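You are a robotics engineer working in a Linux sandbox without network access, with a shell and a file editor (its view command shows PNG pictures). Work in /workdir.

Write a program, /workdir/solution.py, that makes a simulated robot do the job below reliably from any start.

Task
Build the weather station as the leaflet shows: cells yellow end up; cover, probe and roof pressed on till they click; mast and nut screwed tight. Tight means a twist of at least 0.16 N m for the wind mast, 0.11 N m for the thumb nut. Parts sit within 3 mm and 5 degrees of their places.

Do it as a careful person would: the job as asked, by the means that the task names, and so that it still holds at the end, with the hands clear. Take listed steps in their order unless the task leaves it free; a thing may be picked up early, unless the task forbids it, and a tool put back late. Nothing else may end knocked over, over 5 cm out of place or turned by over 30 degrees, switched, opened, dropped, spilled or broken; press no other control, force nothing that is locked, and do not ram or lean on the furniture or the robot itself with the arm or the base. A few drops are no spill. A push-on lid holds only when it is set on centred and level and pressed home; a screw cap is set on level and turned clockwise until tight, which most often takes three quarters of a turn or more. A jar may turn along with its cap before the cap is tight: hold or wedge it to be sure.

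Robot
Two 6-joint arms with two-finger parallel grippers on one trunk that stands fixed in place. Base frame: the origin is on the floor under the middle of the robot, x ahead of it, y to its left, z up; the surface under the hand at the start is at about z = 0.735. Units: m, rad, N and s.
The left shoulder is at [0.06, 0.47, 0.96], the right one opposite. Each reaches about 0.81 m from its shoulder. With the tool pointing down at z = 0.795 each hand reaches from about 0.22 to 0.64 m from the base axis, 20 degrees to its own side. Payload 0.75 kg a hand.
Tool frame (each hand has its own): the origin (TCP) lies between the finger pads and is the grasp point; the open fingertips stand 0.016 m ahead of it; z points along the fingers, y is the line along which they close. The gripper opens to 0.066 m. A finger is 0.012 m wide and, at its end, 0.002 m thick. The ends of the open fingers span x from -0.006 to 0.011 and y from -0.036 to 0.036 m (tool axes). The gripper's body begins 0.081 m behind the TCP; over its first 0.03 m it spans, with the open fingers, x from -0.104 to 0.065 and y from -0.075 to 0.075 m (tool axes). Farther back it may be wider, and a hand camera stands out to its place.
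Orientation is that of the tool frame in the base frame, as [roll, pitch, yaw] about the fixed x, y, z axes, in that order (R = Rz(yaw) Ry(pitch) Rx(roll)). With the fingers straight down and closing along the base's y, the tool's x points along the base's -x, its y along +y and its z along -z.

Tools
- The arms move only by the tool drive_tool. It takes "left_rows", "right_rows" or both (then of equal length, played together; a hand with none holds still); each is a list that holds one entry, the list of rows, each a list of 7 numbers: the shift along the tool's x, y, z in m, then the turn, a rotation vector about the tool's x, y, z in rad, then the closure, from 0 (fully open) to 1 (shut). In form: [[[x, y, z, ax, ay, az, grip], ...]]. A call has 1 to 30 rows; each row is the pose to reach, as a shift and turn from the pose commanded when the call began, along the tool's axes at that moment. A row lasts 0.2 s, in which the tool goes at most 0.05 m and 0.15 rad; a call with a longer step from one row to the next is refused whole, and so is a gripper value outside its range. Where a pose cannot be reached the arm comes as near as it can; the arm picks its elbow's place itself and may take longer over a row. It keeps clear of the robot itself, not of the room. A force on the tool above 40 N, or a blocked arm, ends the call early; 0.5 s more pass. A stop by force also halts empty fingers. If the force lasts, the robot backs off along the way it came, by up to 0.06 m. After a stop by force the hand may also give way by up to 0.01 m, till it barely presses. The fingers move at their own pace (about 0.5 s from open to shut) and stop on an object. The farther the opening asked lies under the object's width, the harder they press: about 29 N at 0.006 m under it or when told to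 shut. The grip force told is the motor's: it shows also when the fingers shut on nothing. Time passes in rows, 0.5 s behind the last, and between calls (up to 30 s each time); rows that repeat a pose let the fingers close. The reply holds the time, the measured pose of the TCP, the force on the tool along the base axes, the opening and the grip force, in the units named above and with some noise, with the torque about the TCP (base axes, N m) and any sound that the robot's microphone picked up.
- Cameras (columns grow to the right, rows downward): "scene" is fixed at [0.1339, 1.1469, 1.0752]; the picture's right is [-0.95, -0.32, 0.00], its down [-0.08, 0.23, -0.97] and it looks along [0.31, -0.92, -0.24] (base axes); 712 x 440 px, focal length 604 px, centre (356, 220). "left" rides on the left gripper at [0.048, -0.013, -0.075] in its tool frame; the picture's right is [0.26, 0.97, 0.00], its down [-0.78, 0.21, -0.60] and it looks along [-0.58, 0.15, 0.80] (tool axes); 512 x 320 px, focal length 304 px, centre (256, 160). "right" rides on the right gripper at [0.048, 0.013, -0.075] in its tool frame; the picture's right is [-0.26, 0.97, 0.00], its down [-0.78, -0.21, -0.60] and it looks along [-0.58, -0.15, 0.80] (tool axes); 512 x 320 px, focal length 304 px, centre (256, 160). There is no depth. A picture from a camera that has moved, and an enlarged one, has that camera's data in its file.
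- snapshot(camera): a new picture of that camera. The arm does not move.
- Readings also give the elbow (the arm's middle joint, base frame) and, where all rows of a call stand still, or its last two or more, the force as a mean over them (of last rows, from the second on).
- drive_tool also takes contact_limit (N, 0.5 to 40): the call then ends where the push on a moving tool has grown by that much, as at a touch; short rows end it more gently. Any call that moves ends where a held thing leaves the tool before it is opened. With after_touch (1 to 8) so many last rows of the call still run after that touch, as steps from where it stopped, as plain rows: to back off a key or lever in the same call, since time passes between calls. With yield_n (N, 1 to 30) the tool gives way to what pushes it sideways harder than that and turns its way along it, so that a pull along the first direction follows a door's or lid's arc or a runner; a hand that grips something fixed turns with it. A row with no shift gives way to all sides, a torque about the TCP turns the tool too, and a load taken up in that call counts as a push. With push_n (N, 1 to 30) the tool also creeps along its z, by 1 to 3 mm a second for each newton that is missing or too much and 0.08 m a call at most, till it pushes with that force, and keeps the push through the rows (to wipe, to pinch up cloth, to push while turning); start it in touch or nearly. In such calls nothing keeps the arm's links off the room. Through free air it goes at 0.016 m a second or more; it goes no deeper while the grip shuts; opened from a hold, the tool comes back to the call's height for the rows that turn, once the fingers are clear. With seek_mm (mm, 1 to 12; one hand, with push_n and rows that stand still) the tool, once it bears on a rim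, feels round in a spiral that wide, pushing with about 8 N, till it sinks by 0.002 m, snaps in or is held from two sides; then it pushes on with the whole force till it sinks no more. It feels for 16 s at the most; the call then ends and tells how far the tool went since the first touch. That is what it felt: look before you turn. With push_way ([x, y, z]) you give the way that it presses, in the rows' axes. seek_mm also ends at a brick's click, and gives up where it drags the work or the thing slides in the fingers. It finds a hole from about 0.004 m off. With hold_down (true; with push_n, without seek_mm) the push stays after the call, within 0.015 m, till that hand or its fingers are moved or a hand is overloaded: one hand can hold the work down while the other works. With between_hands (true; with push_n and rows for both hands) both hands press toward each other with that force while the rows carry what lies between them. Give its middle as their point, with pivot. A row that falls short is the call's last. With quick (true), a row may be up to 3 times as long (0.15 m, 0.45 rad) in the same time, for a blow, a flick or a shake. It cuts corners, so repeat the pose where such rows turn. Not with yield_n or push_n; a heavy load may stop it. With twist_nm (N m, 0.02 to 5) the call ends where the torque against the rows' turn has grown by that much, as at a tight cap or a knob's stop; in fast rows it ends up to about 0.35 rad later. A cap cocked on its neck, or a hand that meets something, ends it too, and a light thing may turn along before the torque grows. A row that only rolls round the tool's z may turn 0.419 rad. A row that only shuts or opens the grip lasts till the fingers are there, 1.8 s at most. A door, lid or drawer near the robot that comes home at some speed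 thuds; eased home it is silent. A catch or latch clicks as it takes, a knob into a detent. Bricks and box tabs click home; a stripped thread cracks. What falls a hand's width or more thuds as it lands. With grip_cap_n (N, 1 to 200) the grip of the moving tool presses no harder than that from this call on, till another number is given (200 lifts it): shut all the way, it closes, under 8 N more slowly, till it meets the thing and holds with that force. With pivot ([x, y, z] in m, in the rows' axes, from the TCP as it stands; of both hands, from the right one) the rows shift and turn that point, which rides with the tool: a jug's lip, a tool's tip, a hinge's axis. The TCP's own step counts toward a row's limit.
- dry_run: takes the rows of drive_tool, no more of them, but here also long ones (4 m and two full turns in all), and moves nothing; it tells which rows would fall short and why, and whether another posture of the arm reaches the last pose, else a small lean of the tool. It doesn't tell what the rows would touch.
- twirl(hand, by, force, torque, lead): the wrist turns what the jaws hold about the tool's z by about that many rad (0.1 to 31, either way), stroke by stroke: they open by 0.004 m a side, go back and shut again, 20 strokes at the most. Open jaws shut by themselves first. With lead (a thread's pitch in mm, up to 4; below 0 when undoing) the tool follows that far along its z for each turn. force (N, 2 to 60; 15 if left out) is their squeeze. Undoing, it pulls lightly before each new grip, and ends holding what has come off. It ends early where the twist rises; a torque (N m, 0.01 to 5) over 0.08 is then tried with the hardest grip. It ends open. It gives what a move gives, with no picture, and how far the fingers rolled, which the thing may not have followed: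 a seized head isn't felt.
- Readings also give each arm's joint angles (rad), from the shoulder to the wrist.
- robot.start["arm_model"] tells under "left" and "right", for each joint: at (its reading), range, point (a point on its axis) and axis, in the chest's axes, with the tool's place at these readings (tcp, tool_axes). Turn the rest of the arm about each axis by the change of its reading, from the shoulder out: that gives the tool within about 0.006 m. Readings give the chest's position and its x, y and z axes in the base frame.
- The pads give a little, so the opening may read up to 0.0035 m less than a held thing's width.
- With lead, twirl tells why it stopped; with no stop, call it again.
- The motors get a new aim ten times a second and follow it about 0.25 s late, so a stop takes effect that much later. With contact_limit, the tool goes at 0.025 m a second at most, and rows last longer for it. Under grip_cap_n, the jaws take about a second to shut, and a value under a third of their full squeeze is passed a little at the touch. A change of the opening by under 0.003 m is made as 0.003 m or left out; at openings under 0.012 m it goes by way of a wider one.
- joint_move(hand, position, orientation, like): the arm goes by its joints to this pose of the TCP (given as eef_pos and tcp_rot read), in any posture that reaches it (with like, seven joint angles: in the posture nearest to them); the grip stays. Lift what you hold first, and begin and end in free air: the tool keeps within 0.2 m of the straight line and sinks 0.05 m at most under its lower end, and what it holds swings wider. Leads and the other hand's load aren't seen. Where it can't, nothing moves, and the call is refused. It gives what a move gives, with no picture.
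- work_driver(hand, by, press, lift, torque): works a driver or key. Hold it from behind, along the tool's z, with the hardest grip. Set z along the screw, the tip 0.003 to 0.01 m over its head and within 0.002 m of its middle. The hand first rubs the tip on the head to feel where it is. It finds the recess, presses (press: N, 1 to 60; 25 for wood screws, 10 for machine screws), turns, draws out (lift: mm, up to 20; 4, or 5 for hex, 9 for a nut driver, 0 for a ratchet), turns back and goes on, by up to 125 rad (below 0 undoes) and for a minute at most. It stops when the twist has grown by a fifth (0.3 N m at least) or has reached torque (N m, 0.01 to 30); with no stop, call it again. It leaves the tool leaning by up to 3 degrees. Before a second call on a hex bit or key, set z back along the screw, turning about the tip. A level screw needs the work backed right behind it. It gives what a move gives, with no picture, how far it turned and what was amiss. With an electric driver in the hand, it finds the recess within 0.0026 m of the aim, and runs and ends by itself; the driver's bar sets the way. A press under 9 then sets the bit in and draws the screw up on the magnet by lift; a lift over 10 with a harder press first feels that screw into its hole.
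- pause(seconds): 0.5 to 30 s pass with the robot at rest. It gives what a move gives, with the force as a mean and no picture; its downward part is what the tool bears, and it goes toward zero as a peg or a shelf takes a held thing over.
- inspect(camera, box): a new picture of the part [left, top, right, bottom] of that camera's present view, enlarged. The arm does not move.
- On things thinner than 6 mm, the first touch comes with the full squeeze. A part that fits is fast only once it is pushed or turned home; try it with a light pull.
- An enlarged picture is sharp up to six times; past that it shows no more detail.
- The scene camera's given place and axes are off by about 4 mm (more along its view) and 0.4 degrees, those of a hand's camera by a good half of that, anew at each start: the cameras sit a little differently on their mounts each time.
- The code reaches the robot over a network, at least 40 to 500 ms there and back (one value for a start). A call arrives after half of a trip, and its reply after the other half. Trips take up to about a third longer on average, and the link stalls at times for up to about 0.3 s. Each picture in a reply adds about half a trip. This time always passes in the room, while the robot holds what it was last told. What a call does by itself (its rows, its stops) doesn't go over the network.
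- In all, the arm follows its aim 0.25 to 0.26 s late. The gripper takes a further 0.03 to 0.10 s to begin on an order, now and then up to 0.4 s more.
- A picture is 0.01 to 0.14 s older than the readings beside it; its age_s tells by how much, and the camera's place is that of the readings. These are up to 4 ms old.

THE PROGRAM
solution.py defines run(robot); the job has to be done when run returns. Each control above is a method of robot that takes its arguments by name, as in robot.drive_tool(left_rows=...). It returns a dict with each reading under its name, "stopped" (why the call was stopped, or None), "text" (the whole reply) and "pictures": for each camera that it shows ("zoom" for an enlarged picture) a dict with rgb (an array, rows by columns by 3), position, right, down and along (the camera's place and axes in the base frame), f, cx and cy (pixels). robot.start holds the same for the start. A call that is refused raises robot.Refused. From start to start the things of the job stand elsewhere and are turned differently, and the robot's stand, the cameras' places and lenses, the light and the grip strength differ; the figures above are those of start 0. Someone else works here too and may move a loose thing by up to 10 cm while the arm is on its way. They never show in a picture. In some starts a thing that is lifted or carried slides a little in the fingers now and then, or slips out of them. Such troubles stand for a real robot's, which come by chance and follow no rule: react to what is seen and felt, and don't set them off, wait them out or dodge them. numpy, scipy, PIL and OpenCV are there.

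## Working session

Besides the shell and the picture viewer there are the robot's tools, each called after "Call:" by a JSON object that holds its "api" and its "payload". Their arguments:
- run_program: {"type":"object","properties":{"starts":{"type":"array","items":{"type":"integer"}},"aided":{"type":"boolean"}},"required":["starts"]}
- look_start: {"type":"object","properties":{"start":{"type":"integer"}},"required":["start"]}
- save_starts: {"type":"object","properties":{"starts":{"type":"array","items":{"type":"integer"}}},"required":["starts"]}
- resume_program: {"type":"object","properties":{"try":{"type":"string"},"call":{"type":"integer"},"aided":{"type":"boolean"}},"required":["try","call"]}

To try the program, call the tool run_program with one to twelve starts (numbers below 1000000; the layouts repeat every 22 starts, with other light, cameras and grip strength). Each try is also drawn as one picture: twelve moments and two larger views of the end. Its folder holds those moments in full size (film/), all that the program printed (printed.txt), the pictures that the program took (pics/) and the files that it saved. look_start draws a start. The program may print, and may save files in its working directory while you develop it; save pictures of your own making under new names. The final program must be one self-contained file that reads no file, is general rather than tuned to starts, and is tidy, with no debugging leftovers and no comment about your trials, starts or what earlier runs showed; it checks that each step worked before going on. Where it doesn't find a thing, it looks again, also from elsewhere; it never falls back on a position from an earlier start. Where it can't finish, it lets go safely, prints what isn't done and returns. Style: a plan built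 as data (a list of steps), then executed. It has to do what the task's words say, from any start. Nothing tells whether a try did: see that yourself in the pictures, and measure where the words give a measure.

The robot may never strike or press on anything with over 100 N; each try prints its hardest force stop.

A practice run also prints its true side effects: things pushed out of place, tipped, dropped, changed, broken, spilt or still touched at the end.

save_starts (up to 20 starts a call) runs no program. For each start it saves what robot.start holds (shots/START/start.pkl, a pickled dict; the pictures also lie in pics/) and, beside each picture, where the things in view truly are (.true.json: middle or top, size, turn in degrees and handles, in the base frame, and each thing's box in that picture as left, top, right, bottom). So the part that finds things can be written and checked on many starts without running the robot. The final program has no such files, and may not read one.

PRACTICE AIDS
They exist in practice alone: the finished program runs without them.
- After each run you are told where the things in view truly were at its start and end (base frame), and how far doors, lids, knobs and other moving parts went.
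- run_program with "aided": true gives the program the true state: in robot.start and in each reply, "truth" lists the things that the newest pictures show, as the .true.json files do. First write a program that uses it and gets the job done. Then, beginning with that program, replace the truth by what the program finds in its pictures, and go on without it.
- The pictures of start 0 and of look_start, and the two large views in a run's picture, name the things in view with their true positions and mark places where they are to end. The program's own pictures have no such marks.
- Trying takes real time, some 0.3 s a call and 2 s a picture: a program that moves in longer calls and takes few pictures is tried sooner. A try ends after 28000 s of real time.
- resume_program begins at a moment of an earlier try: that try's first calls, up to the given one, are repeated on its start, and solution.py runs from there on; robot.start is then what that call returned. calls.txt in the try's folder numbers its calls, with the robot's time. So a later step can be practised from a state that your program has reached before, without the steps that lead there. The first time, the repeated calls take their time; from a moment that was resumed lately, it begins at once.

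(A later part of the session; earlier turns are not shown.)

```bash
cd /workdir && cat src/e_search.py
```

```text
# ------------------------------------------------------------ finding things

VOXEL = 3 * MM
TABLE_HEIGHT, TABLE_AREA = 0.735, np.array([[0.20, -0.57], [0.80, 0.72]])
# The ways a part may rest: (tip about x, tip about y, yaw steps, degrees that they span).
UPRIGHT, UPSIDE_DOWN = (0, 0, 1, 360), (180, 0, 1, 360)
RESTS = {
    "cell": [UPRIGHT, (0, 90, 16, 360), UPSIDE_DOWN],
    "cover": [(90, 0, 12, 180), (0, 90, 12, 180), (0, 0, 12, 180)],
    "probe": [UPRIGHT, (0, 90, 16, 180)],
    "louvre": [UPRIGHT, UPSIDE_DOWN],
    "roof": [UPRIGHT, (160, 0, 6, 360)],
    "tube": [UPRIGHT, (0, 90, 12, 180)],
    "funnel": [UPRIGHT, (0, 59, 12, 360), UPSIDE_DOWN],
    "mast": [UPRIGHT] + [(0, tip, 40, 360) for tip in (106, 95, 84, 72, 60, 48, 36)],
    "rotor": [(0, 0, 12, 120), (180, 0, 12, 120)],
    "ring": [UPRIGHT, (0, 40, 6, 360), (0, 90, 4, 180)],
    "vane": [(0, 0, 48, 360), (80, 0, 48, 360), (-80, 0, 48, 360)],
    "nut": [UPRIGHT, (0, 90, 8, 360), UPSIDE_DOWN],
}
UNEVEN = ("mast", "vane")       # parts that lie at a slant on level ground


def telling_colours(kind):
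    """The colours by which a part is sought; small bits of steel are no help."""
    return sorted({p.colour for p in SHAPES[kind].solids if p.colour != "steel" or p.radius > 30 * MM})


def resting(kind, rotation, place):
    """The pose in which a part, turned so, has its middle over `place` and its lowest point at its height."""
    shape = SHAPES[kind]
    middle = rotation @ shape.middle
    return pose(np.asarray(place) - [middle[0], middle[1], (shape.points @ rotation[2]).min()], rotation)


def gather_votes(views, colours, area, heights):
    """For each colour, how much of it the views show at each voxel: arrays by z, y and x."""
    size = tuple(int(n) for n in (area[1] - area[0]) / VOXEL)
    total = np.zeros((len(heights), size[1], size[0], len(colours) + 1), np.float32)
    for view in views:
        rgb = cv2.GaussianBlur(view.rgb, (0, 0), 0.7) * view.gain
        layers = np.dstack([likeness(rgb, c) * view.free for c in colours] + [view.free]).astype(np.float32)
        lens = np.array([[view.f, 0, view.centre[0] - 0.5], [0, view.f, view.centre[1] - 0.5], [0, 0, 1]])
        for k, z in enumerate(heights):
            M = lens @ inv(view.T)[:3] @ [[VOXEL, 0, area[0, 0]], [0, VOXEL, area[0, 1]], [0, 0, z], [0, 0, 1]]
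            depth = (M[2, 0] * np.arange(size[0]) + M[2, 1] * np.arange(size[1])[:, None] + M[2, 2])[..., None]
            weight = np.where(depth > 0.05, 0.09 / (0.03 + depth ** 2), 0).astype(np.float32)
            total[k] += weight * cv2.warpPerspective(layers, M, size, flags=cv2.INTER_LINEAR | cv2.WARP_INVERSE_MAP)
    return {c: total[..., k] / (total[..., -1] + 0.2) for k, c in enumerate(colours)}


@functools.cache
def stencils(kind):
    """For each way of resting: its rotation, and weighted voxels in and around the part."""
    shape, found, chance = SHAPES[kind], [], np.random.default_rng(0)
    low, high = shape.points.min(0) - 9 * MM, shape.points.max(0) + 9 * MM
    cloud = chance.uniform(low, high, (30000, 3))
    gap, groups = shape.distance(cloud), []
    colours = telling_colours(kind)
    for colour in colours:
        own = np.min([p.distance(cloud) for p in shape.solids if p.colour == colour], 0)
        groups += [(colour, cloud[own < 0.2 * MM][:120 // len(colours)], 1 / len(colours)),
                   (colour, cloud[(gap > 4 * MM) & (own < 9 * MM)][:200 // len(colours)], -1 / len(colours))]
    for about_x, about_y, steps, span in RESTS[kind]:
        for yaw in np.arange(steps) * span / steps:
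            R = rot_z(yaw * DEG) @ rot_y(about_y * DEG) @ rot_x(about_x * DEG)
            entries = []
            for colour, points, weight in groups:
                cells = np.round(apply(resting(kind, R, (0, 0, -VOXEL / 2)), points) / VOXEL).astype(int)
                cells = cells[(cells[:, 2] >= 0) & (cells[:, 2] < 25)]
                entries += [(colour, cell, weight / len(cells)) for cell in cells]
            found.append((R, entries))
    return found


def likely_poses(kind, votes, area, mat, count):
    """The poses on the mat or the table at which the votes look most like this part."""
    pad, found = 36, []
    colours = telling_colours(kind)
    padded = {c: np.pad(votes[c], ((0, 0), (pad, pad), (pad, pad))) for c in colours}
    rows, columns = next(iter(votes.values())).shape[1:]
    places = np.dstack(np.meshgrid(np.arange(columns), np.arange(rows))) * VOXEL + area[0]
    off_mat = mat.shape.distance(apply(inv(mat.T), np.dstack([places, np.full((rows, columns), mat.middle[2])])))
    for lift, allowed in ((0, off_mat > -4 * MM), (3, off_mat < 15 * MM)):
        seeds = np.any([votes[c][lift:lift + 16].max(0) > 0.4 for c in colours], 0)
        v, u = np.nonzero(allowed & ndimage.maximum_filter(seeds, 1 + 2 * int(SHAPES[kind].radius / 3 / VOXEL)))
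        index = np.ravel_multi_index((lift, v + pad, u + pad), next(iter(padded.values())).shape)
        for R, entries in stencils(kind) if len(index) else ():
            score = np.zeros(len(index), np.float32)
            for colour, (x, y, z), weight in entries:
                score += weight * padded[colour].ravel()[index + (z * (rows + 2 * pad) + y) * (columns + 2 * pad) + x]
            for _ in range(count):
                best = np.argmax(score)
                ground = mat.T[2, 3] - MAT_THICKNESS + lift * VOXEL
                found.append((float(score[best]), resting(kind, R, np.r_[places[v[best], u[best]], ground])))
                score[np.hypot(v - v[best], u - u[best]) < 7] = -1
    spots = []
    for score, T in sorted(found, key=lambda item: -item[0]):
        thing = Thing(kind, T)
        spot = next((s for s in spots if norm((s[0].middle - thing.middle)[:2]) < 22 * MM), None)
        if score > 0.12 and spot is None and len(spots) < count:
            spots.append([thing])
        elif score > 0.12 and spot and len(spot) < 4 and all(norm(t.T[2] - T[2]) > 0.002 or
                                                             t.T[:3, 0] @ T[:3, 0] + t.T[:3, 2] @ T[:3, 2] < 0.3 for t in spot):
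            spot.append(thing)
    return [thing for spot in spots for thing in spot]


def home_poses(kind, mat):
    return [Thing(kind, mat.T @ pose(np.array(HOMES[kind][1]) * MM))] if kind in ("probe", "mast") else []


def heights_over_ground(points, mat):
    local = apply(inv(mat.T), points)
    on_mat = (np.abs(local[..., :2]) < mat.shape.points[:, :2].max(0)).all(-1)
    return local[..., 2] + np.where(on_mat, 0, MAT_THICKNESS)


def at_home(thing, mat):
    """Whether a part stands in its holder."""
    return thing.kind in HOMES and lean(thing.T) < 15 * DEG \
        and norm(apply(inv(mat.T), thing.T[:3, 3]) - np.array(HOMES[thing.kind][1]) * MM) < 8 * MM


def on_edge(thing, mat):
    """Whether a part lies across the mat's edge."""
    return np.ptp(heights_over_ground(apply(thing.T, thing.shape.points) * [1, 1, 0], mat)) > 0.8 * MAT_THICKNESS


def resting_belief(thing, mat, shift):
    """A prior for a part that rests where it was last thought to be, give or take `shift`."""
    tip = 0.2 if on_edge(thing, mat) or 0.15 < abs(thing.T[2, 2]) < 0.99 or thing.kind in UNEVEN else 0.03
    return belief(thing, (shift, shift, 3 * MM), (tip, tip, 0.2))


def grounded_belief(thing, mat):
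    """A prior for a part that has been fitted roughly; one that seems to rest squarely is first set so."""
    up = thing.T[2, :3]
    square = np.eye(3)[np.argmax(np.abs(up))] * np.sign(up[np.argmax(np.abs(up))])
    if thing.kind != "cover" and abs(square[2]) < 0.5:
        square = unit(up * [1, 1, 0])
    if on_edge(thing, mat) or thing.kind in UNEVEN or at_home(thing, mat) or square @ up < math.cos(13 * DEG):
        return resting_belief(thing, mat, 2 * MM)
    thing.T = turned(thing.T, swing(thing.T[:3, :3] @ square, UP), thing.middle)
    thing.T[2, 3] -= heights_over_ground(apply(thing.T, thing.shape.points), mat).min()
    return belief(thing, (2 * MM, 2 * MM, 0.8 * MM), (0.003, 0.003, 0.1))


def best_views(thing, views, count):
    """The views that show most of a thing."""
    points = apply(thing.T, thing.shape.skin[::max(1, len(thing.shape.skin) // 60)])
    worth = [view.shows(view.project(points)).mean() ** 2 * view.f / view.depth(thing.middle)
             if view.depth(thing.middle) > 0.05 else 0 for view in views]
    return [views[i] for i in np.argsort(worth)[::-1][:count] if worth[i] > 0.15 * max(worth)]


def colouring(thing, views, scene, unseen=0.0):
    """How well the pixels that a thing would cover have its colours, from 0 to 1."""
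    shares = {}
    for view in views:
        eye, around = view.eye, in_line(view.eye, thing, scene)
        corners = view.project(apply(thing.T, thing.shape.points))
        pixels = np.dstack(np.meshgrid(*np.linspace(corners.min(0), corners.max(0), 22).T)).reshape(-1, 2)
        pixels = pixels[view.shows(pixels)]
        if len(pixels) == 0:
            continue
        pieces, rays = [(p, thing.T) for p in thing.shape.solids] + around, view.rays(pixels)
        entries = np.array([p.entry((eye - T[:3, 3]) @ T[:3, :3], rays @ T[:3, :3]) for p, T in pieces])
        front, rgb = np.where(np.isfinite(entries.min(0)), entries.argmin(0), -1), view.colours(pixels[None])[0]
        for k, piece in enumerate(thing.shape.solids):
            if piece.colour != "steel":
                shares.setdefault(piece.colour, []).extend(likeness(rgb[front == k], piece.colour))
    means = [np.mean(share) for share in shares.values() if len(share) > 8]
    return float(np.prod(means)) ** (1 / len(means)) if means else unseen


def openness(cover, views):
    """Above zero if the cover's foot looks open or its head looks shut; None if neither end shows."""
    grid = np.array(list(itertools.product(np.linspace(-17, 17, 9), np.linspace(-8, 8, 5)))) * MM
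    signs = []
    for view, (sign, z) in itertools.product(views, ((1, 0.0), (-1, cover.shape.height))):
        points = apply(cover.T, np.c_[grid, np.full(len(grid), z)])
        facing, pixels = -sign * unit(view.T[:3, 3] - points.mean(0)) @ cover.T[:3, 2], view.project(points)
        if facing > 0.25 and view.shows(pixels).all():
            rgb = view.colours(pixels[None])[0]
            if np.median(rgb[:, 2] - rgb[:, 0]) > 5:
                signs.append(sign * math.log(78 / np.percentile(rgb[:, 2], 30)))
    return float(np.mean(signs)) if signs else None


def turn_over(thing):
    """Swaps a part's two ends."""
    thing.T = turned(thing.T, math.pi * thing.T[:3, 1], thing.middle)


def overlap(a, b):
    """How deep two things reach into each other."""
    if norm(a.middle - b.middle) > a.shape.radius + b.shape.radius:
        return 0.0
    return max(-x.shape.distance(apply(inv(x.T) @ y.T, np.vstack([y.shape.skin, y.shape.middle]))).min()
               for x, y in ((a, b), (b, a)))


def clear_votes(votes, corner, thing):
    """Takes away the votes on, over and under a known thing."""
    taken = np.zeros(next(iter(votes.values())).shape[1:], np.uint8)
    for piece in thing.shape.solids:
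        cells = np.round((apply(thing.T, piece.points)[:, :2] - corner) / VOXEL).astype(np.int32)
        cv2.fillConvexPoly(taken, cv2.convexHull(cells), 1)
    for volume in votes.values():
        volume[:, ndimage.maximum_filter(taken, 11 if thing.kind == "leaflet" else 3) > 0] = 0


def rate(thing, views, mat, scene):
    """Fits a guess at a resting part to the views; returns how believable it is, from 0 to 1."""
    views = best_views(thing, views, 7)
    if len(views) < 2 or colouring(thing, views, scene) < 0.2:
        return 0.0
    rough = thing.kind in ("cover", "funnel", "mast") and not at_home(thing, mat)
    reaches = (12, 10, 8) * rough + (6, 4, 2.5, 1.5, 1)
    support, _ = fit({thing: resting_belief(thing, mat, 8 * MM)}, views, scene, reaches)[thing]
    gap = 0 if at_home(thing, mat) else heights_over_ground(apply(thing.T, thing.shape.skin), mat).min()
    usual = 0.8 if thing.T[2, 2] < -0.5 else 1.0
    return usual * support * colouring(thing, views, scene) / (1 + (gap / (7 * MM)) ** 2)


def search(wanted, views, mat, scene, area=TABLE_AREA):
    """Looks for loose parts, given as {kind: number}, that are not among the things of the scene."""
    colours = sorted({colour for kind in wanted for colour in telling_colours(kind)})
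    heights = mat.T[2, 3] - MAT_THICKNESS + VOXEL * (0.5 + np.arange(28))
    votes = gather_votes(views, colours, area, heights)
    found = []
    for homes_only, least in ((True, 0.3), (False, 0.55), (False, 0.38), (True, 0.18), (False, 0.18)):
        known = scene + found
        solid = [thing for thing in known if thing.kind not in HOLDERS]
        for thing in solid:
            clear_votes(votes, area[0], thing)
        missing = {kind: number - sum(t.kind == kind for t in found) for kind, number in wanted.items()}
        guesses = [thing for kind, number in missing.items() if number
                   for thing in (home_poses(kind, mat) if homes_only else likely_poses(kind, votes, area, mat, number + 2))]
        for rating, _, thing in sorted(((rate(t, views, mat, known), k, t) for k, t in enumerate(guesses)), reverse=True):
            if rating > least and missing[thing.kind] and all(overlap(thing, other) < 4 * MM for other in solid):
                missing[thing.kind] -= 1
                thing.rating = rating
                found.append(thing)
                solid.append(thing)
    return found


def balance(views):
    """The gains that give the mat, which fills most of the work area, its usual colour."""
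    area = np.array(list(itertools.product(np.linspace(0.44, 0.68, 25), np.linspace(-0.35, 0.45, 80), [TABLE_HEIGHT])))
    pixels = [view.project(area)[view.shows(view.project(area))] for view in views]
    rgb = np.vstack([view.colours(p[None])[0] / view.gain for view, p in zip(views, pixels) if len(p)])
    usual = np.median(rgb, 0)
    for _ in range(4):
        usual = np.median(rgb[np.linalg.norm(rgb - usual, axis=1) < 0.25 * norm(usual)], 0)
    return (np.array([134, 95, 62]) / usual).astype(np.float32)


def find_mat(views):
    votes = gather_votes(views, ["mat"], TABLE_AREA, [TABLE_HEIGHT + MAT_THICKNESS])["mat"][0]
    labels, count = ndimage.label(ndimage.binary_opening(votes > 0.5, iterations=3))
    if count == 0:
        raise Trouble("the mat is nowhere to be seen")
    cells = np.argwhere(labels == 1 + np.argmax(np.bincount(labels.ravel())[1:]))[:, ::-1]
    corners = cv2.boxPoints(cv2.minAreaRect(cells.astype(np.float32))) * VOXEL + TABLE_AREA[0]
    along = max(corners[1] - corners[0], corners[2] - corners[1], key=norm)
    middle = np.r_[corners.mean(0), TABLE_HEIGHT + MAT_THICKNESS]
    mat = Thing("mat", pose(middle, rot_z(heading(along * -np.sign(along[1])))))
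    fit({mat: belief(mat, 10 * MM, 0.02)}, views, (), (14, 9, 5, 3, 2))
    return mat


def find_base(views, mat, built):
    """Finds the station's base by the grey rim of its top; the parts `built` on it are given in its frame."""
    size, found = SHAPES["base"].solids[0].points.max(0), []
    votes = gather_votes(views, ["grey"], TABLE_AREA, [mat.T[2, 3] + size[2]])["grey"][0]
    grid = np.dstack(np.mgrid[-58:59, -58:59][::-1]) * VOXEL
    for yaw in np.arange(0, 180, 3) * DEG:
        outside = (np.abs(grid @ rot_z(yaw)[:2, :2]) - size[:2]).max(-1)
        stencil = np.where(np.abs(outside) < 12 * MM, -np.sign(outside), 0).astype(np.float32)
        _, score, _, place = cv2.minMaxLoc(cv2.filter2D(votes, -1, stencil, borderType=cv2.BORDER_CONSTANT))
        found.append((score, yaw, place))
    _, yaw, place = max(found)
    rated = []
    for turn in (yaw, yaw + math.pi):
        base = Thing("base", pose(np.r_[np.array(place) * VOXEL + TABLE_AREA[0], mat.T[2, 3]], rot_z(turn)))
        prior = belief(base, (10 * MM, 10 * MM, MM), (FIXED, FIXED, 0.05))
        riders = [thing.at(base.T @ thing.T) for thing in built]
        support = fit({base: prior}, best_views(base, views, 16), riders, (8, 5, 3, 2, 1), riders=riders)
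        rated.append((support[base][0], turn, base))
    note("base", [round(r[0], 2) for r in rated])
    support, _, base = max(rated)
    if support < 0.45:
        raise Trouble("the station's base is nowhere to be seen")
    return base
```

```bash
cd /workdir && cat src/f_arm.py src/g_room.py
```

```text
# ---------------------------------------------------------------------- arms

ROW_SHIFT, ROW_TURN, MOST_ROWS = 0.045, 0.14, 30
MOST_DRIFT = 25                                     # calls, after which the commanded pose is no longer known well
STIFFNESS = np.array([45, 240, 200, 22, 37, 15])    # of the joints, in N m per rad
SPRING, STRIDE_PUSH = 400, 1.5                      # a hand's upward give in N per m, and the push of a blocked step
CLICKS = ("snap", "click")
SWOOP, LEAST_TURN = 12 * MM, np.array([0.005, 0.012, 0.010, 0.008, 0.008, 0.008])


def limb(start, end):
    return Thing("limb", pose(start, rot(swing(UP, unit(end - start)))), LIMB)


class Arm:
    """One arm with its hand, its camera and the part that it holds."""

    def __init__(self, robot, name):
        start = robot.start
        self.robot, self.name, self.side = robot, name, 1 if name == "left" else -1
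        self.shoulder = np.add(start["arm_model"][name]["point"][1], start["chest position"])
        self.adopt(np.zeros(17))
        self.closure, self.clicked, self.other = 0.0, False, None
        self.load = self.grip = self.engaged = None     # the held part, its pose in the hand, and the Hold in use
        self.take(start)
        self.aim, self.bias, self.drift = self.read, np.zeros(6), math.inf
        picture = start["pictures"][name]
        self.mount = self.given_mount = inv(self.read) @ camera_pose(picture)
        self.lens, self.frame = picture["f"], np.array(np.shape(picture["rgb"])[1::-1])
        self.gain = np.ones(3, np.float32)

    def adopt(self, errors):
        """Takes on a calibration: joint offsets, the camera's shift and turn, and the stand's shift and tilt."""
        self.errors, self.stand = errors, self.stand_at(errors)

    def stand_at(self, errors):
        return shifted(turned(np.eye(4), np.r_[errors[15:], 0], self.shoulder - PEDESTAL * UP), errors[12:15])

    def take(self, reply):
        rotation = Rotation.from_euler("xyz", reply[f"{self.name}_tcp_rot"]).as_matrix()
        self.read, self.width = pose(reply[f"{self.name}_eef_pos"], rotation), reply[f"{self.name}_width"]
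        self.force, self.torque = np.array(reply[f"{self.name}_ft_force"]), np.array(reply[f"{self.name}_torque"])
        self.clicked |= any(word in line for line in reply["text"].splitlines() if "heard" in line for word in CLICKS)
        if self.load:
            self.load.T = self.hand @ self.grip

    @property
    def q(self):
        return self.motors(self.read) + self.errors[:6]

    @property
    def hand(self):
        return self.hand_at(self.q)

    def hand_at(self, q):
        return self.stand @ forward(self.shoulder, q)

    def joints(self, T):
        """The true joint angles for one true pose of the hand, or an array of them."""
        return inverse(self.shoulder, inv(self.stand) @ T)

    def motors(self, T):
        """The joint angles that go with a pose as the robot reads it or is told it."""
        return inverse(self.shoulder, T)

    def hold(self, thing):
        """Notes that the hand holds this thing where it now is, or nothing."""
        self.load, self.grip = thing, thing and inv(self.hand) @ thing.T

    def body(self):
        elbow, wrist, _ = arm_points(self.shoulder, self.q)
        return [Thing("hand", self.hand, hand_shape(round(self.width / MM))), limb(elbow, wrist), limb(self.shoulder, elbow)]

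    def in_range(self, q):
        return np.minimum(joint_margin(q), joint_margin(q - self.errors[:6]) + 0.05) > 0

    # Moving

    def play(self, aims):
        """Sends commanded poses as rows; returns the last reply."""
        for first in range(0, len(aims), MOST_ROWS):
            batch = aims[first:first + MOST_ROWS]
            steps = np.round([difference(np.eye(4), inv(self.aim) @ T) for T in batch], 4)
            rows = [step + [self.closure] for step in steps.tolist()]
            reply = self.robot.drive_tool(**{f"{self.name}_rows": [rows]})
            self.take(reply)
            self.other.take(reply)
            self.aim = self.aim @ pose(steps[-1, :3], rot(steps[-1, 3:]))
            self.drift += math.inf if "out of reach" in reply["text"] else 1
            if reply["stopped"]:
                self.aim, self.drift = self.read, math.inf
                break
        return reply

    def slack(self, q):
        """Each joint's usual sag, and half of its backlash."""
        reach = norm((forward(self.shoulder, q)[:3, 3] - self.shoulder)[:2])
        return np.array([0, 0.01 - 0.052 * reach, -0.010, 0, 0, 0]), np.array([0.003, 0.026 * reach, 0.005, 0, 0, 0])

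    def rows_for(self, path, pace):
        """Commanded poses that lead through joint waypoints, and the way that each joint last turns."""
        here, commands = self.q, [self.motors(self.aim)]
        lead = commands[0] - here
        for a, b in zip([here] + path, path):
            way = np.sign(b - a) * (np.abs(b - a) > 0.001)
            for q in (a, b):
                sag, backlash = self.slack(q)
                lead = np.where(way, sag + way * backlash + self.bias - self.errors[:6], lead)
                if q is b or np.abs(q + lead - commands[-1]).max() > 0.006:
                    commands.append(q + lead)
        aims = []
        for a, b in zip(commands, commands[1:]):
            for count in itertools.count(1):
                poses = [forward(self.shoulder, q) for q in np.linspace(a, b, count + 1)]
                steps = np.array([difference(A, B) for A, B in zip(poses, poses[1:])]).reshape(-1, 2, 3)
                if (np.linalg.norm(steps, axis=2) < pace * np.array([ROW_SHIFT, ROW_TURN])).all():
                    break
            aims += poses[1:]
        return aims, way

    def follow(self, path, pace=1.0, free=True):
        """Moves through joint waypoints.  In free air, what is missed teaches the arm its slack."""
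        aims, way = self.rows_for(path, pace)
        stopped = self.play(aims + aims[-1:])["stopped"]
        if stopped:
            raise Trouble(f"the {self.name} arm was stopped: {stopped}")
        if free:
            miss = np.clip(path[-1] - self.q, -0.02, 0.02) * np.abs(way)
            self.bias = np.clip(self.bias + miss * [0.6, 0.6, 0.5, 0.4, 0.4, 0.4], -0.035, 0.035)

    def line(self, T, start=None):
        """Joint waypoints that take the hand straight to a pose."""
        start = self.hand if start is None else start
        step = difference(start, T)
        count = math.ceil(max(norm(step[:3]) / 0.012, norm(step[3:]) / 0.06, 1e-3))
        return list(self.joints(np.array([between(start, T, (k + 1) / count) for k in range(count)])))

    def slide(self, T, free=True):
        self.follow(self.line(T), 0.3, free)

    def rebase(self):
        """Commands an absolute pose, so that the rows that follow start from a known aim."""
        aim = forward(self.shoulder, self.motors(self.read) + self.slack(self.q)[0])
        mirror = np.where([1, 0, 0, 1, 0, 1], -self.side, 1)
        self.take(self.robot.joint_move(
            hand=self.name, position=aim[:3, 3].tolist(), like=np.insert(self.q * mirror, 2, 0).tolist(),
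            orientation=Rotation.from_matrix(aim[:3, :3]).as_euler("xyz").tolist()))
        self.aim, self.bias, self.drift = aim, np.zeros(6), 0

    def swoop(self, T, point):
        """Comes down on a pose with each joint turning one way; returns how far a point of the hand is off."""
        end, above = (self.joints(shifted(T, up * UP)) for up in (0, SWOOP))
        way = np.where(end - above > [0, -0.004, 0, 0, 0, 0], 1, -1)      # a shoulder that hardly turns comes from above
        start = end - way * np.maximum(np.abs(above - end), LEAST_TURN)
        self.follow(self.line(shifted(T, SWOOP * UP))[:-1] + [start, end], 0.15)
        note("    swoop", mm(apply(self.hand, point) - apply(T, point)), mm(self.bias))
        return apply(self.hand, point) - apply(T, point)

    def orbit(self, T, centre, angle, free=False):
        """Takes the hand round a vertical axis, to the pose T turned by this angle."""
        now = rotvec(self.hand[:3, :3] @ T[:3, :3].T)[2]
        angles = np.linspace(now, angle, 1 + math.ceil(abs(angle - now) / (0.85 * ROW_TURN)))[1:]
        self.follow([self.joints(turned(T, a * UP, centre)) for a in angles], free=free)

    def settle(self, T, point, tolerance, tries=7):
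        """Comes down on a pose until a point of the hand is within a tolerance (x, y, z); tells whether it got there."""
        self.swoop(shifted(T, 6 * MM * UP), point)
        for leniency in np.linspace(1, 2, tries):
            miss = self.swoop(T, point)
            if miss[2] > 5 * MM:
                break
            if norm(miss / tolerance) < leniency:
                return True
        return False

    def pressing(self, q, point):
        """The lead of each joint's aim that makes a point of the hand press down with one newton."""
        heights = [apply(forward(self.shoulder, q + d), point)[2] for d in np.vstack([1e-4 * np.eye(6), np.zeros(6)])]
        return (heights[6] - np.array(heights[:6])) / 1e-4 / STIFFNESS

    def descent(self, point, floor):
        """Goes on straight down step by step, the shorter the nearer a point of the hand is to the floor's height.

        What resists is met with a growing push on that point.  Yields each step's reply and the push that was in vain.
        """
        height = lambda: apply(self.hand, point)[2]
        top, lead = self.hand, self.motors(self.aim) - self.q
        start, force = height(), 0.0
        while True:
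            before = height()
            stride = np.clip(min(start - before - 3 * MM, before - floor - 3 * MM), 2 * MM, 2 * MM if force else 7 * MM)
            q = self.joints(shifted(top, (before - stride - start) * UP))
            aim = forward(self.shoulder, q + lead + force * self.pressing(q, point))
            reply = self.play([between(self.aim, aim, 0.5), aim, aim, aim])
            headway = before - height()
            note("    low", mm(apply(self.hand, point) - apply(top, point))[:2], mm(height() - floor), "f", force, "F", self.force @ rot_z(q[0]))
            stuck = headway < 0.5 * MM
            yield reply, (force + STRIDE_PUSH) * stuck
            force = min(1.25 * force + 1.2, force + 3) if stuck else max(force - SPRING * (headway - stride), 0.0) * (force > 0)

    def ease(self):
        """Takes all push out of the arm."""
        aim = forward(self.shoulder, self.q + self.slack(self.q)[0] + self.bias - self.errors[:6])
        self.play([between(self.aim, aim, share) for share in (0.3, 0.6, 1, 1)])

    def open_to(self, width):
        self.closure = float(np.clip(1 - width / FULL_OPENING, 0, 1))
        self.play([self.aim] * 2)

    @property
    def grips(self):
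        """Whether the fingers stand as wide as the part that they are meant to hold."""
        return -5 < self.width / MM - self.engaged.style.span < 3

    def let_go(self):
        """Opens the fingers, and draws the hand clear."""
        hold, self.engaged = self.engaged, None
        self.hold(None)
        self.open_to(hold.style.opening)
        self.slide(self.hand @ pose(hold.away))

    # Looking

    def camera_at(self, q, errors):
        hand = self.stand_at(errors) @ forward(self.shoulder, q + errors[:6])
        return hand @ pose(errors[6:9], rot(errors[9:12])) @ self.mount

    @property
    def true_mount(self):
        return pose(self.errors[6:9], rot(self.errors[9:12])) @ self.mount

    def look(self, middle=None, radius=None):
        """A new picture; if a ball is given, enlarged to show that ball."""
        if middle is None:
            reply = self.robot.snapshot(camera=self.name)
        else:
            x, y, z = apply(inv(self.hand @ self.true_mount), middle)
            half = np.clip(radius / max(z, 0.02) * self.lens / self.frame[1], 1 / 12, 1 / 2) * self.frame
            centre = np.clip(np.array([x, y]) / max(z, 0.02) * self.lens + self.frame / 2, half, self.frame - half)
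            box = [int(round(edge)) for edge in np.r_[centre - half, centre + half]]
            reply = self.robot.inspect(camera=self.name, box=box)
        picture = reply["pictures"][self.name if middle is None else "zoom"]
        q = self.motors(camera_pose(picture) @ inv(self.given_mount))
        view = View(picture["rgb"], picture["f"], (picture["cx"], picture["cy"]), np.eye(4), self, q)
        self.finish(view)
        return view

    def finish(self, view):
        """Gives a view its calibrated pose and colours, and masks the hand's own fingers."""
        view.T = self.true_mount
        own = [piece.points for piece in hand_shape(round(self.width / MM)).solids[:4]]
        view.free = ~view.cover(own, 3 * view.f / self.lens)
        view.T, view.gain = self.camera_at(view.q, self.errors), self.gain


# ------------------------------------------------------------- keeping clear

# How far the fingertips, finger roots and parts of the gripper's body keep off things.
HAND_MARGINS = np.array([1.2, 1.2, 4, 4, 7, 9, 7, 4]) * MM
TRAVEL_MARGIN, ARM_MARGIN, CUBE = 16 * MM, 22 * MM, 30 * MM
TRUNK = Shape(block("black", (0, 220), (-700, 700), (735, 850)),
              *[lathe("black", (140, 850), (140, 930), at=(60, y, 0), sides=12) for y in (470, -470)])


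class Room:
    """What one arm has to keep clear of: points on things, and the ground under them."""

    def __init__(self, arm, mat, things, other=None):
        self.arm, self.mat = arm, mat
        x, y = mat.shape.points[:, :2].max(0)
        corners = np.array([(x, y, 0), (-x, y, 0), (-x, -y, 0), (x, -y, 0), (x, y, 0)])
        rim = np.vstack([np.linspace(a, b, 200) for a, b in zip(corners, corners[1:])])
        clouds = [(apply(mat.T, rim), 0), (TRUNK.skin, 0)] + [(apply(t.T, t.shape.skin), 0) for t in things]
        clouds += [(apply(t.T, t.shape.skin[::4]), ARM_MARGIN) for t in (other.body() if other else ())]
        self.points = np.vstack([points for points, _ in clouds])
        self.padding = np.concatenate([np.full(len(points), padding) for points, padding in clouds])
        cubes = np.floor(self.points / CUBE).astype(int)
        _, first, number = np.unique(cubes @ [1, 1000, 1000000], return_index=True, return_inverse=True)
        self.centres = (cubes[first] + 0.5) * CUBE
        self.members = np.split(np.argsort(number), np.cumsum(np.bincount(number))[:-1])
        self.reaches = np.array([0.87 * CUBE + self.padding[m].max() for m in self.members])

    def gap(self, piece, T, horizon, ground=True):
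        """How far a solid is from everything, up to the horizon."""
        normals = T[:3, :3] @ piece.planes[:, :3].T
        offsets = piece.planes[:, 3] - T[:3, 3] @ normals
        gap = min(horizon, heights_over_ground(apply(T, piece.points), self.mat).min()) if ground else horizon
        near = np.flatnonzero(np.linalg.norm(self.centres - apply(T, piece.middle), axis=1)
                              < piece.radius + self.reaches + gap)
        near = near[(self.centres[near] @ normals + offsets).max(1) < self.reaches[near] + gap]
        if len(near):
            index = np.concatenate([self.members[k] for k in near])
            gap = min(gap, ((self.points[index] @ normals + offsets).max(1) - self.padding[index]).min())
        return gap

    def spare(self, q, width, enough, load=None, grip=None, low=False):
        """The room that hand, forearm and load have beyond their margins, up to `enough`.

        With `low`, the fingertips may come down to the ground.
        """
        T, (elbow, wrist, _) = self.arm.hand_at(q), arm_points(self.arm.shoulder, q)
        solids = [(piece, T, margin) for piece, margin in zip(hand_shape(round(width / MM)).solids, HAND_MARGINS)]
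        solids.append((LIMB.solids[0], limb(elbow, wrist).T, 10 * MM))
        solids += [(piece, T @ grip, 0.0) for piece in (load.shape.solids if load else ())]
        for k, (piece, place, margin) in enumerate(solids):
            enough = min(enough, self.gap(piece, place, enough + margin + 1e-9, k > 1 or not low) - margin)
            if enough < 0:
                break
        return enough

    def route(self, goal, chance):
        """Joint waypoints from where the arm is to the goal, or None."""
        arm, start = self.arm, self.arm.q
        spare = lambda q: self.spare(q, arm.width, TRAVEL_MARGIN, arm.load, arm.grip)
        ends = [(arm.hand_at(q)[:3, 3], min(spare(q), TRAVEL_MARGIN) - 3 * MM) for q in (start, goal)]

        def clear(q):
            need = min(room + 0.12 * norm(arm.hand_at(q)[:3, 3] - end) for end, room in ends)
            return spare(q) >= min(need, TRAVEL_MARGIN - 1e-6)

        def joined(a, b):
            count = 2 + int(np.abs(b - a) @ [0.7, 0.7, 0.5, 0.15, 0.2, 0.1] / 0.02)
            shares = np.linspace(0, 1, count + 1)[1:-1]
            return all(clear(a + share * (b - a)) for share in sorted(shares, key=lambda s: (s * 4.1) % 1))

        def raised(q):
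            T = arm.hand_at(q)
            lifts = [UP * up - T[:3, 2] * back for up, back in ((0.04, 0), (0.03, 0.04), (0.09, 0.03), (0.15, 0.06))]
            return [arm.joints(shifted(T, lift)) for lift in lifts]

        def drawn_in():
            hands = [arm.hand_at(q) for q in (start, goal)]
            top = max(T[2, 3] for T in hands) + 0.015
            return [arm.joints(shifted(T, (-back, 0, top - T[2, 3]))) for back in (0.09, 0.13) for T in hands if arm.load]

        def random_vias():
            for _ in range(60):
                q = start + chance.uniform(0, 1) * (goal - start) + chance.normal(0, 0.25, 6)
                T = arm.hand_at(q)
                T[2, 3] = chance.uniform(0.92, 1.15)
                yield arm.joints(T)

        if joined(start, goal):
            return [goal]
        trees = [[start]], [[goal]]
        for via in itertools.chain(drawn_in(), raised(start), raised(goal), random_vias()):
            if not (arm.in_range(via) and clear(via)):
                continue
            links = [next((path + [via] for path in tree[:12] if joined(path[-1], via)), None) for tree in trees]
            if all(links):
                return links[0][1:] + links[1][-2::-1]
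            for tree, link in zip(trees, links):
                tree += [link] if link else []
        return None
```

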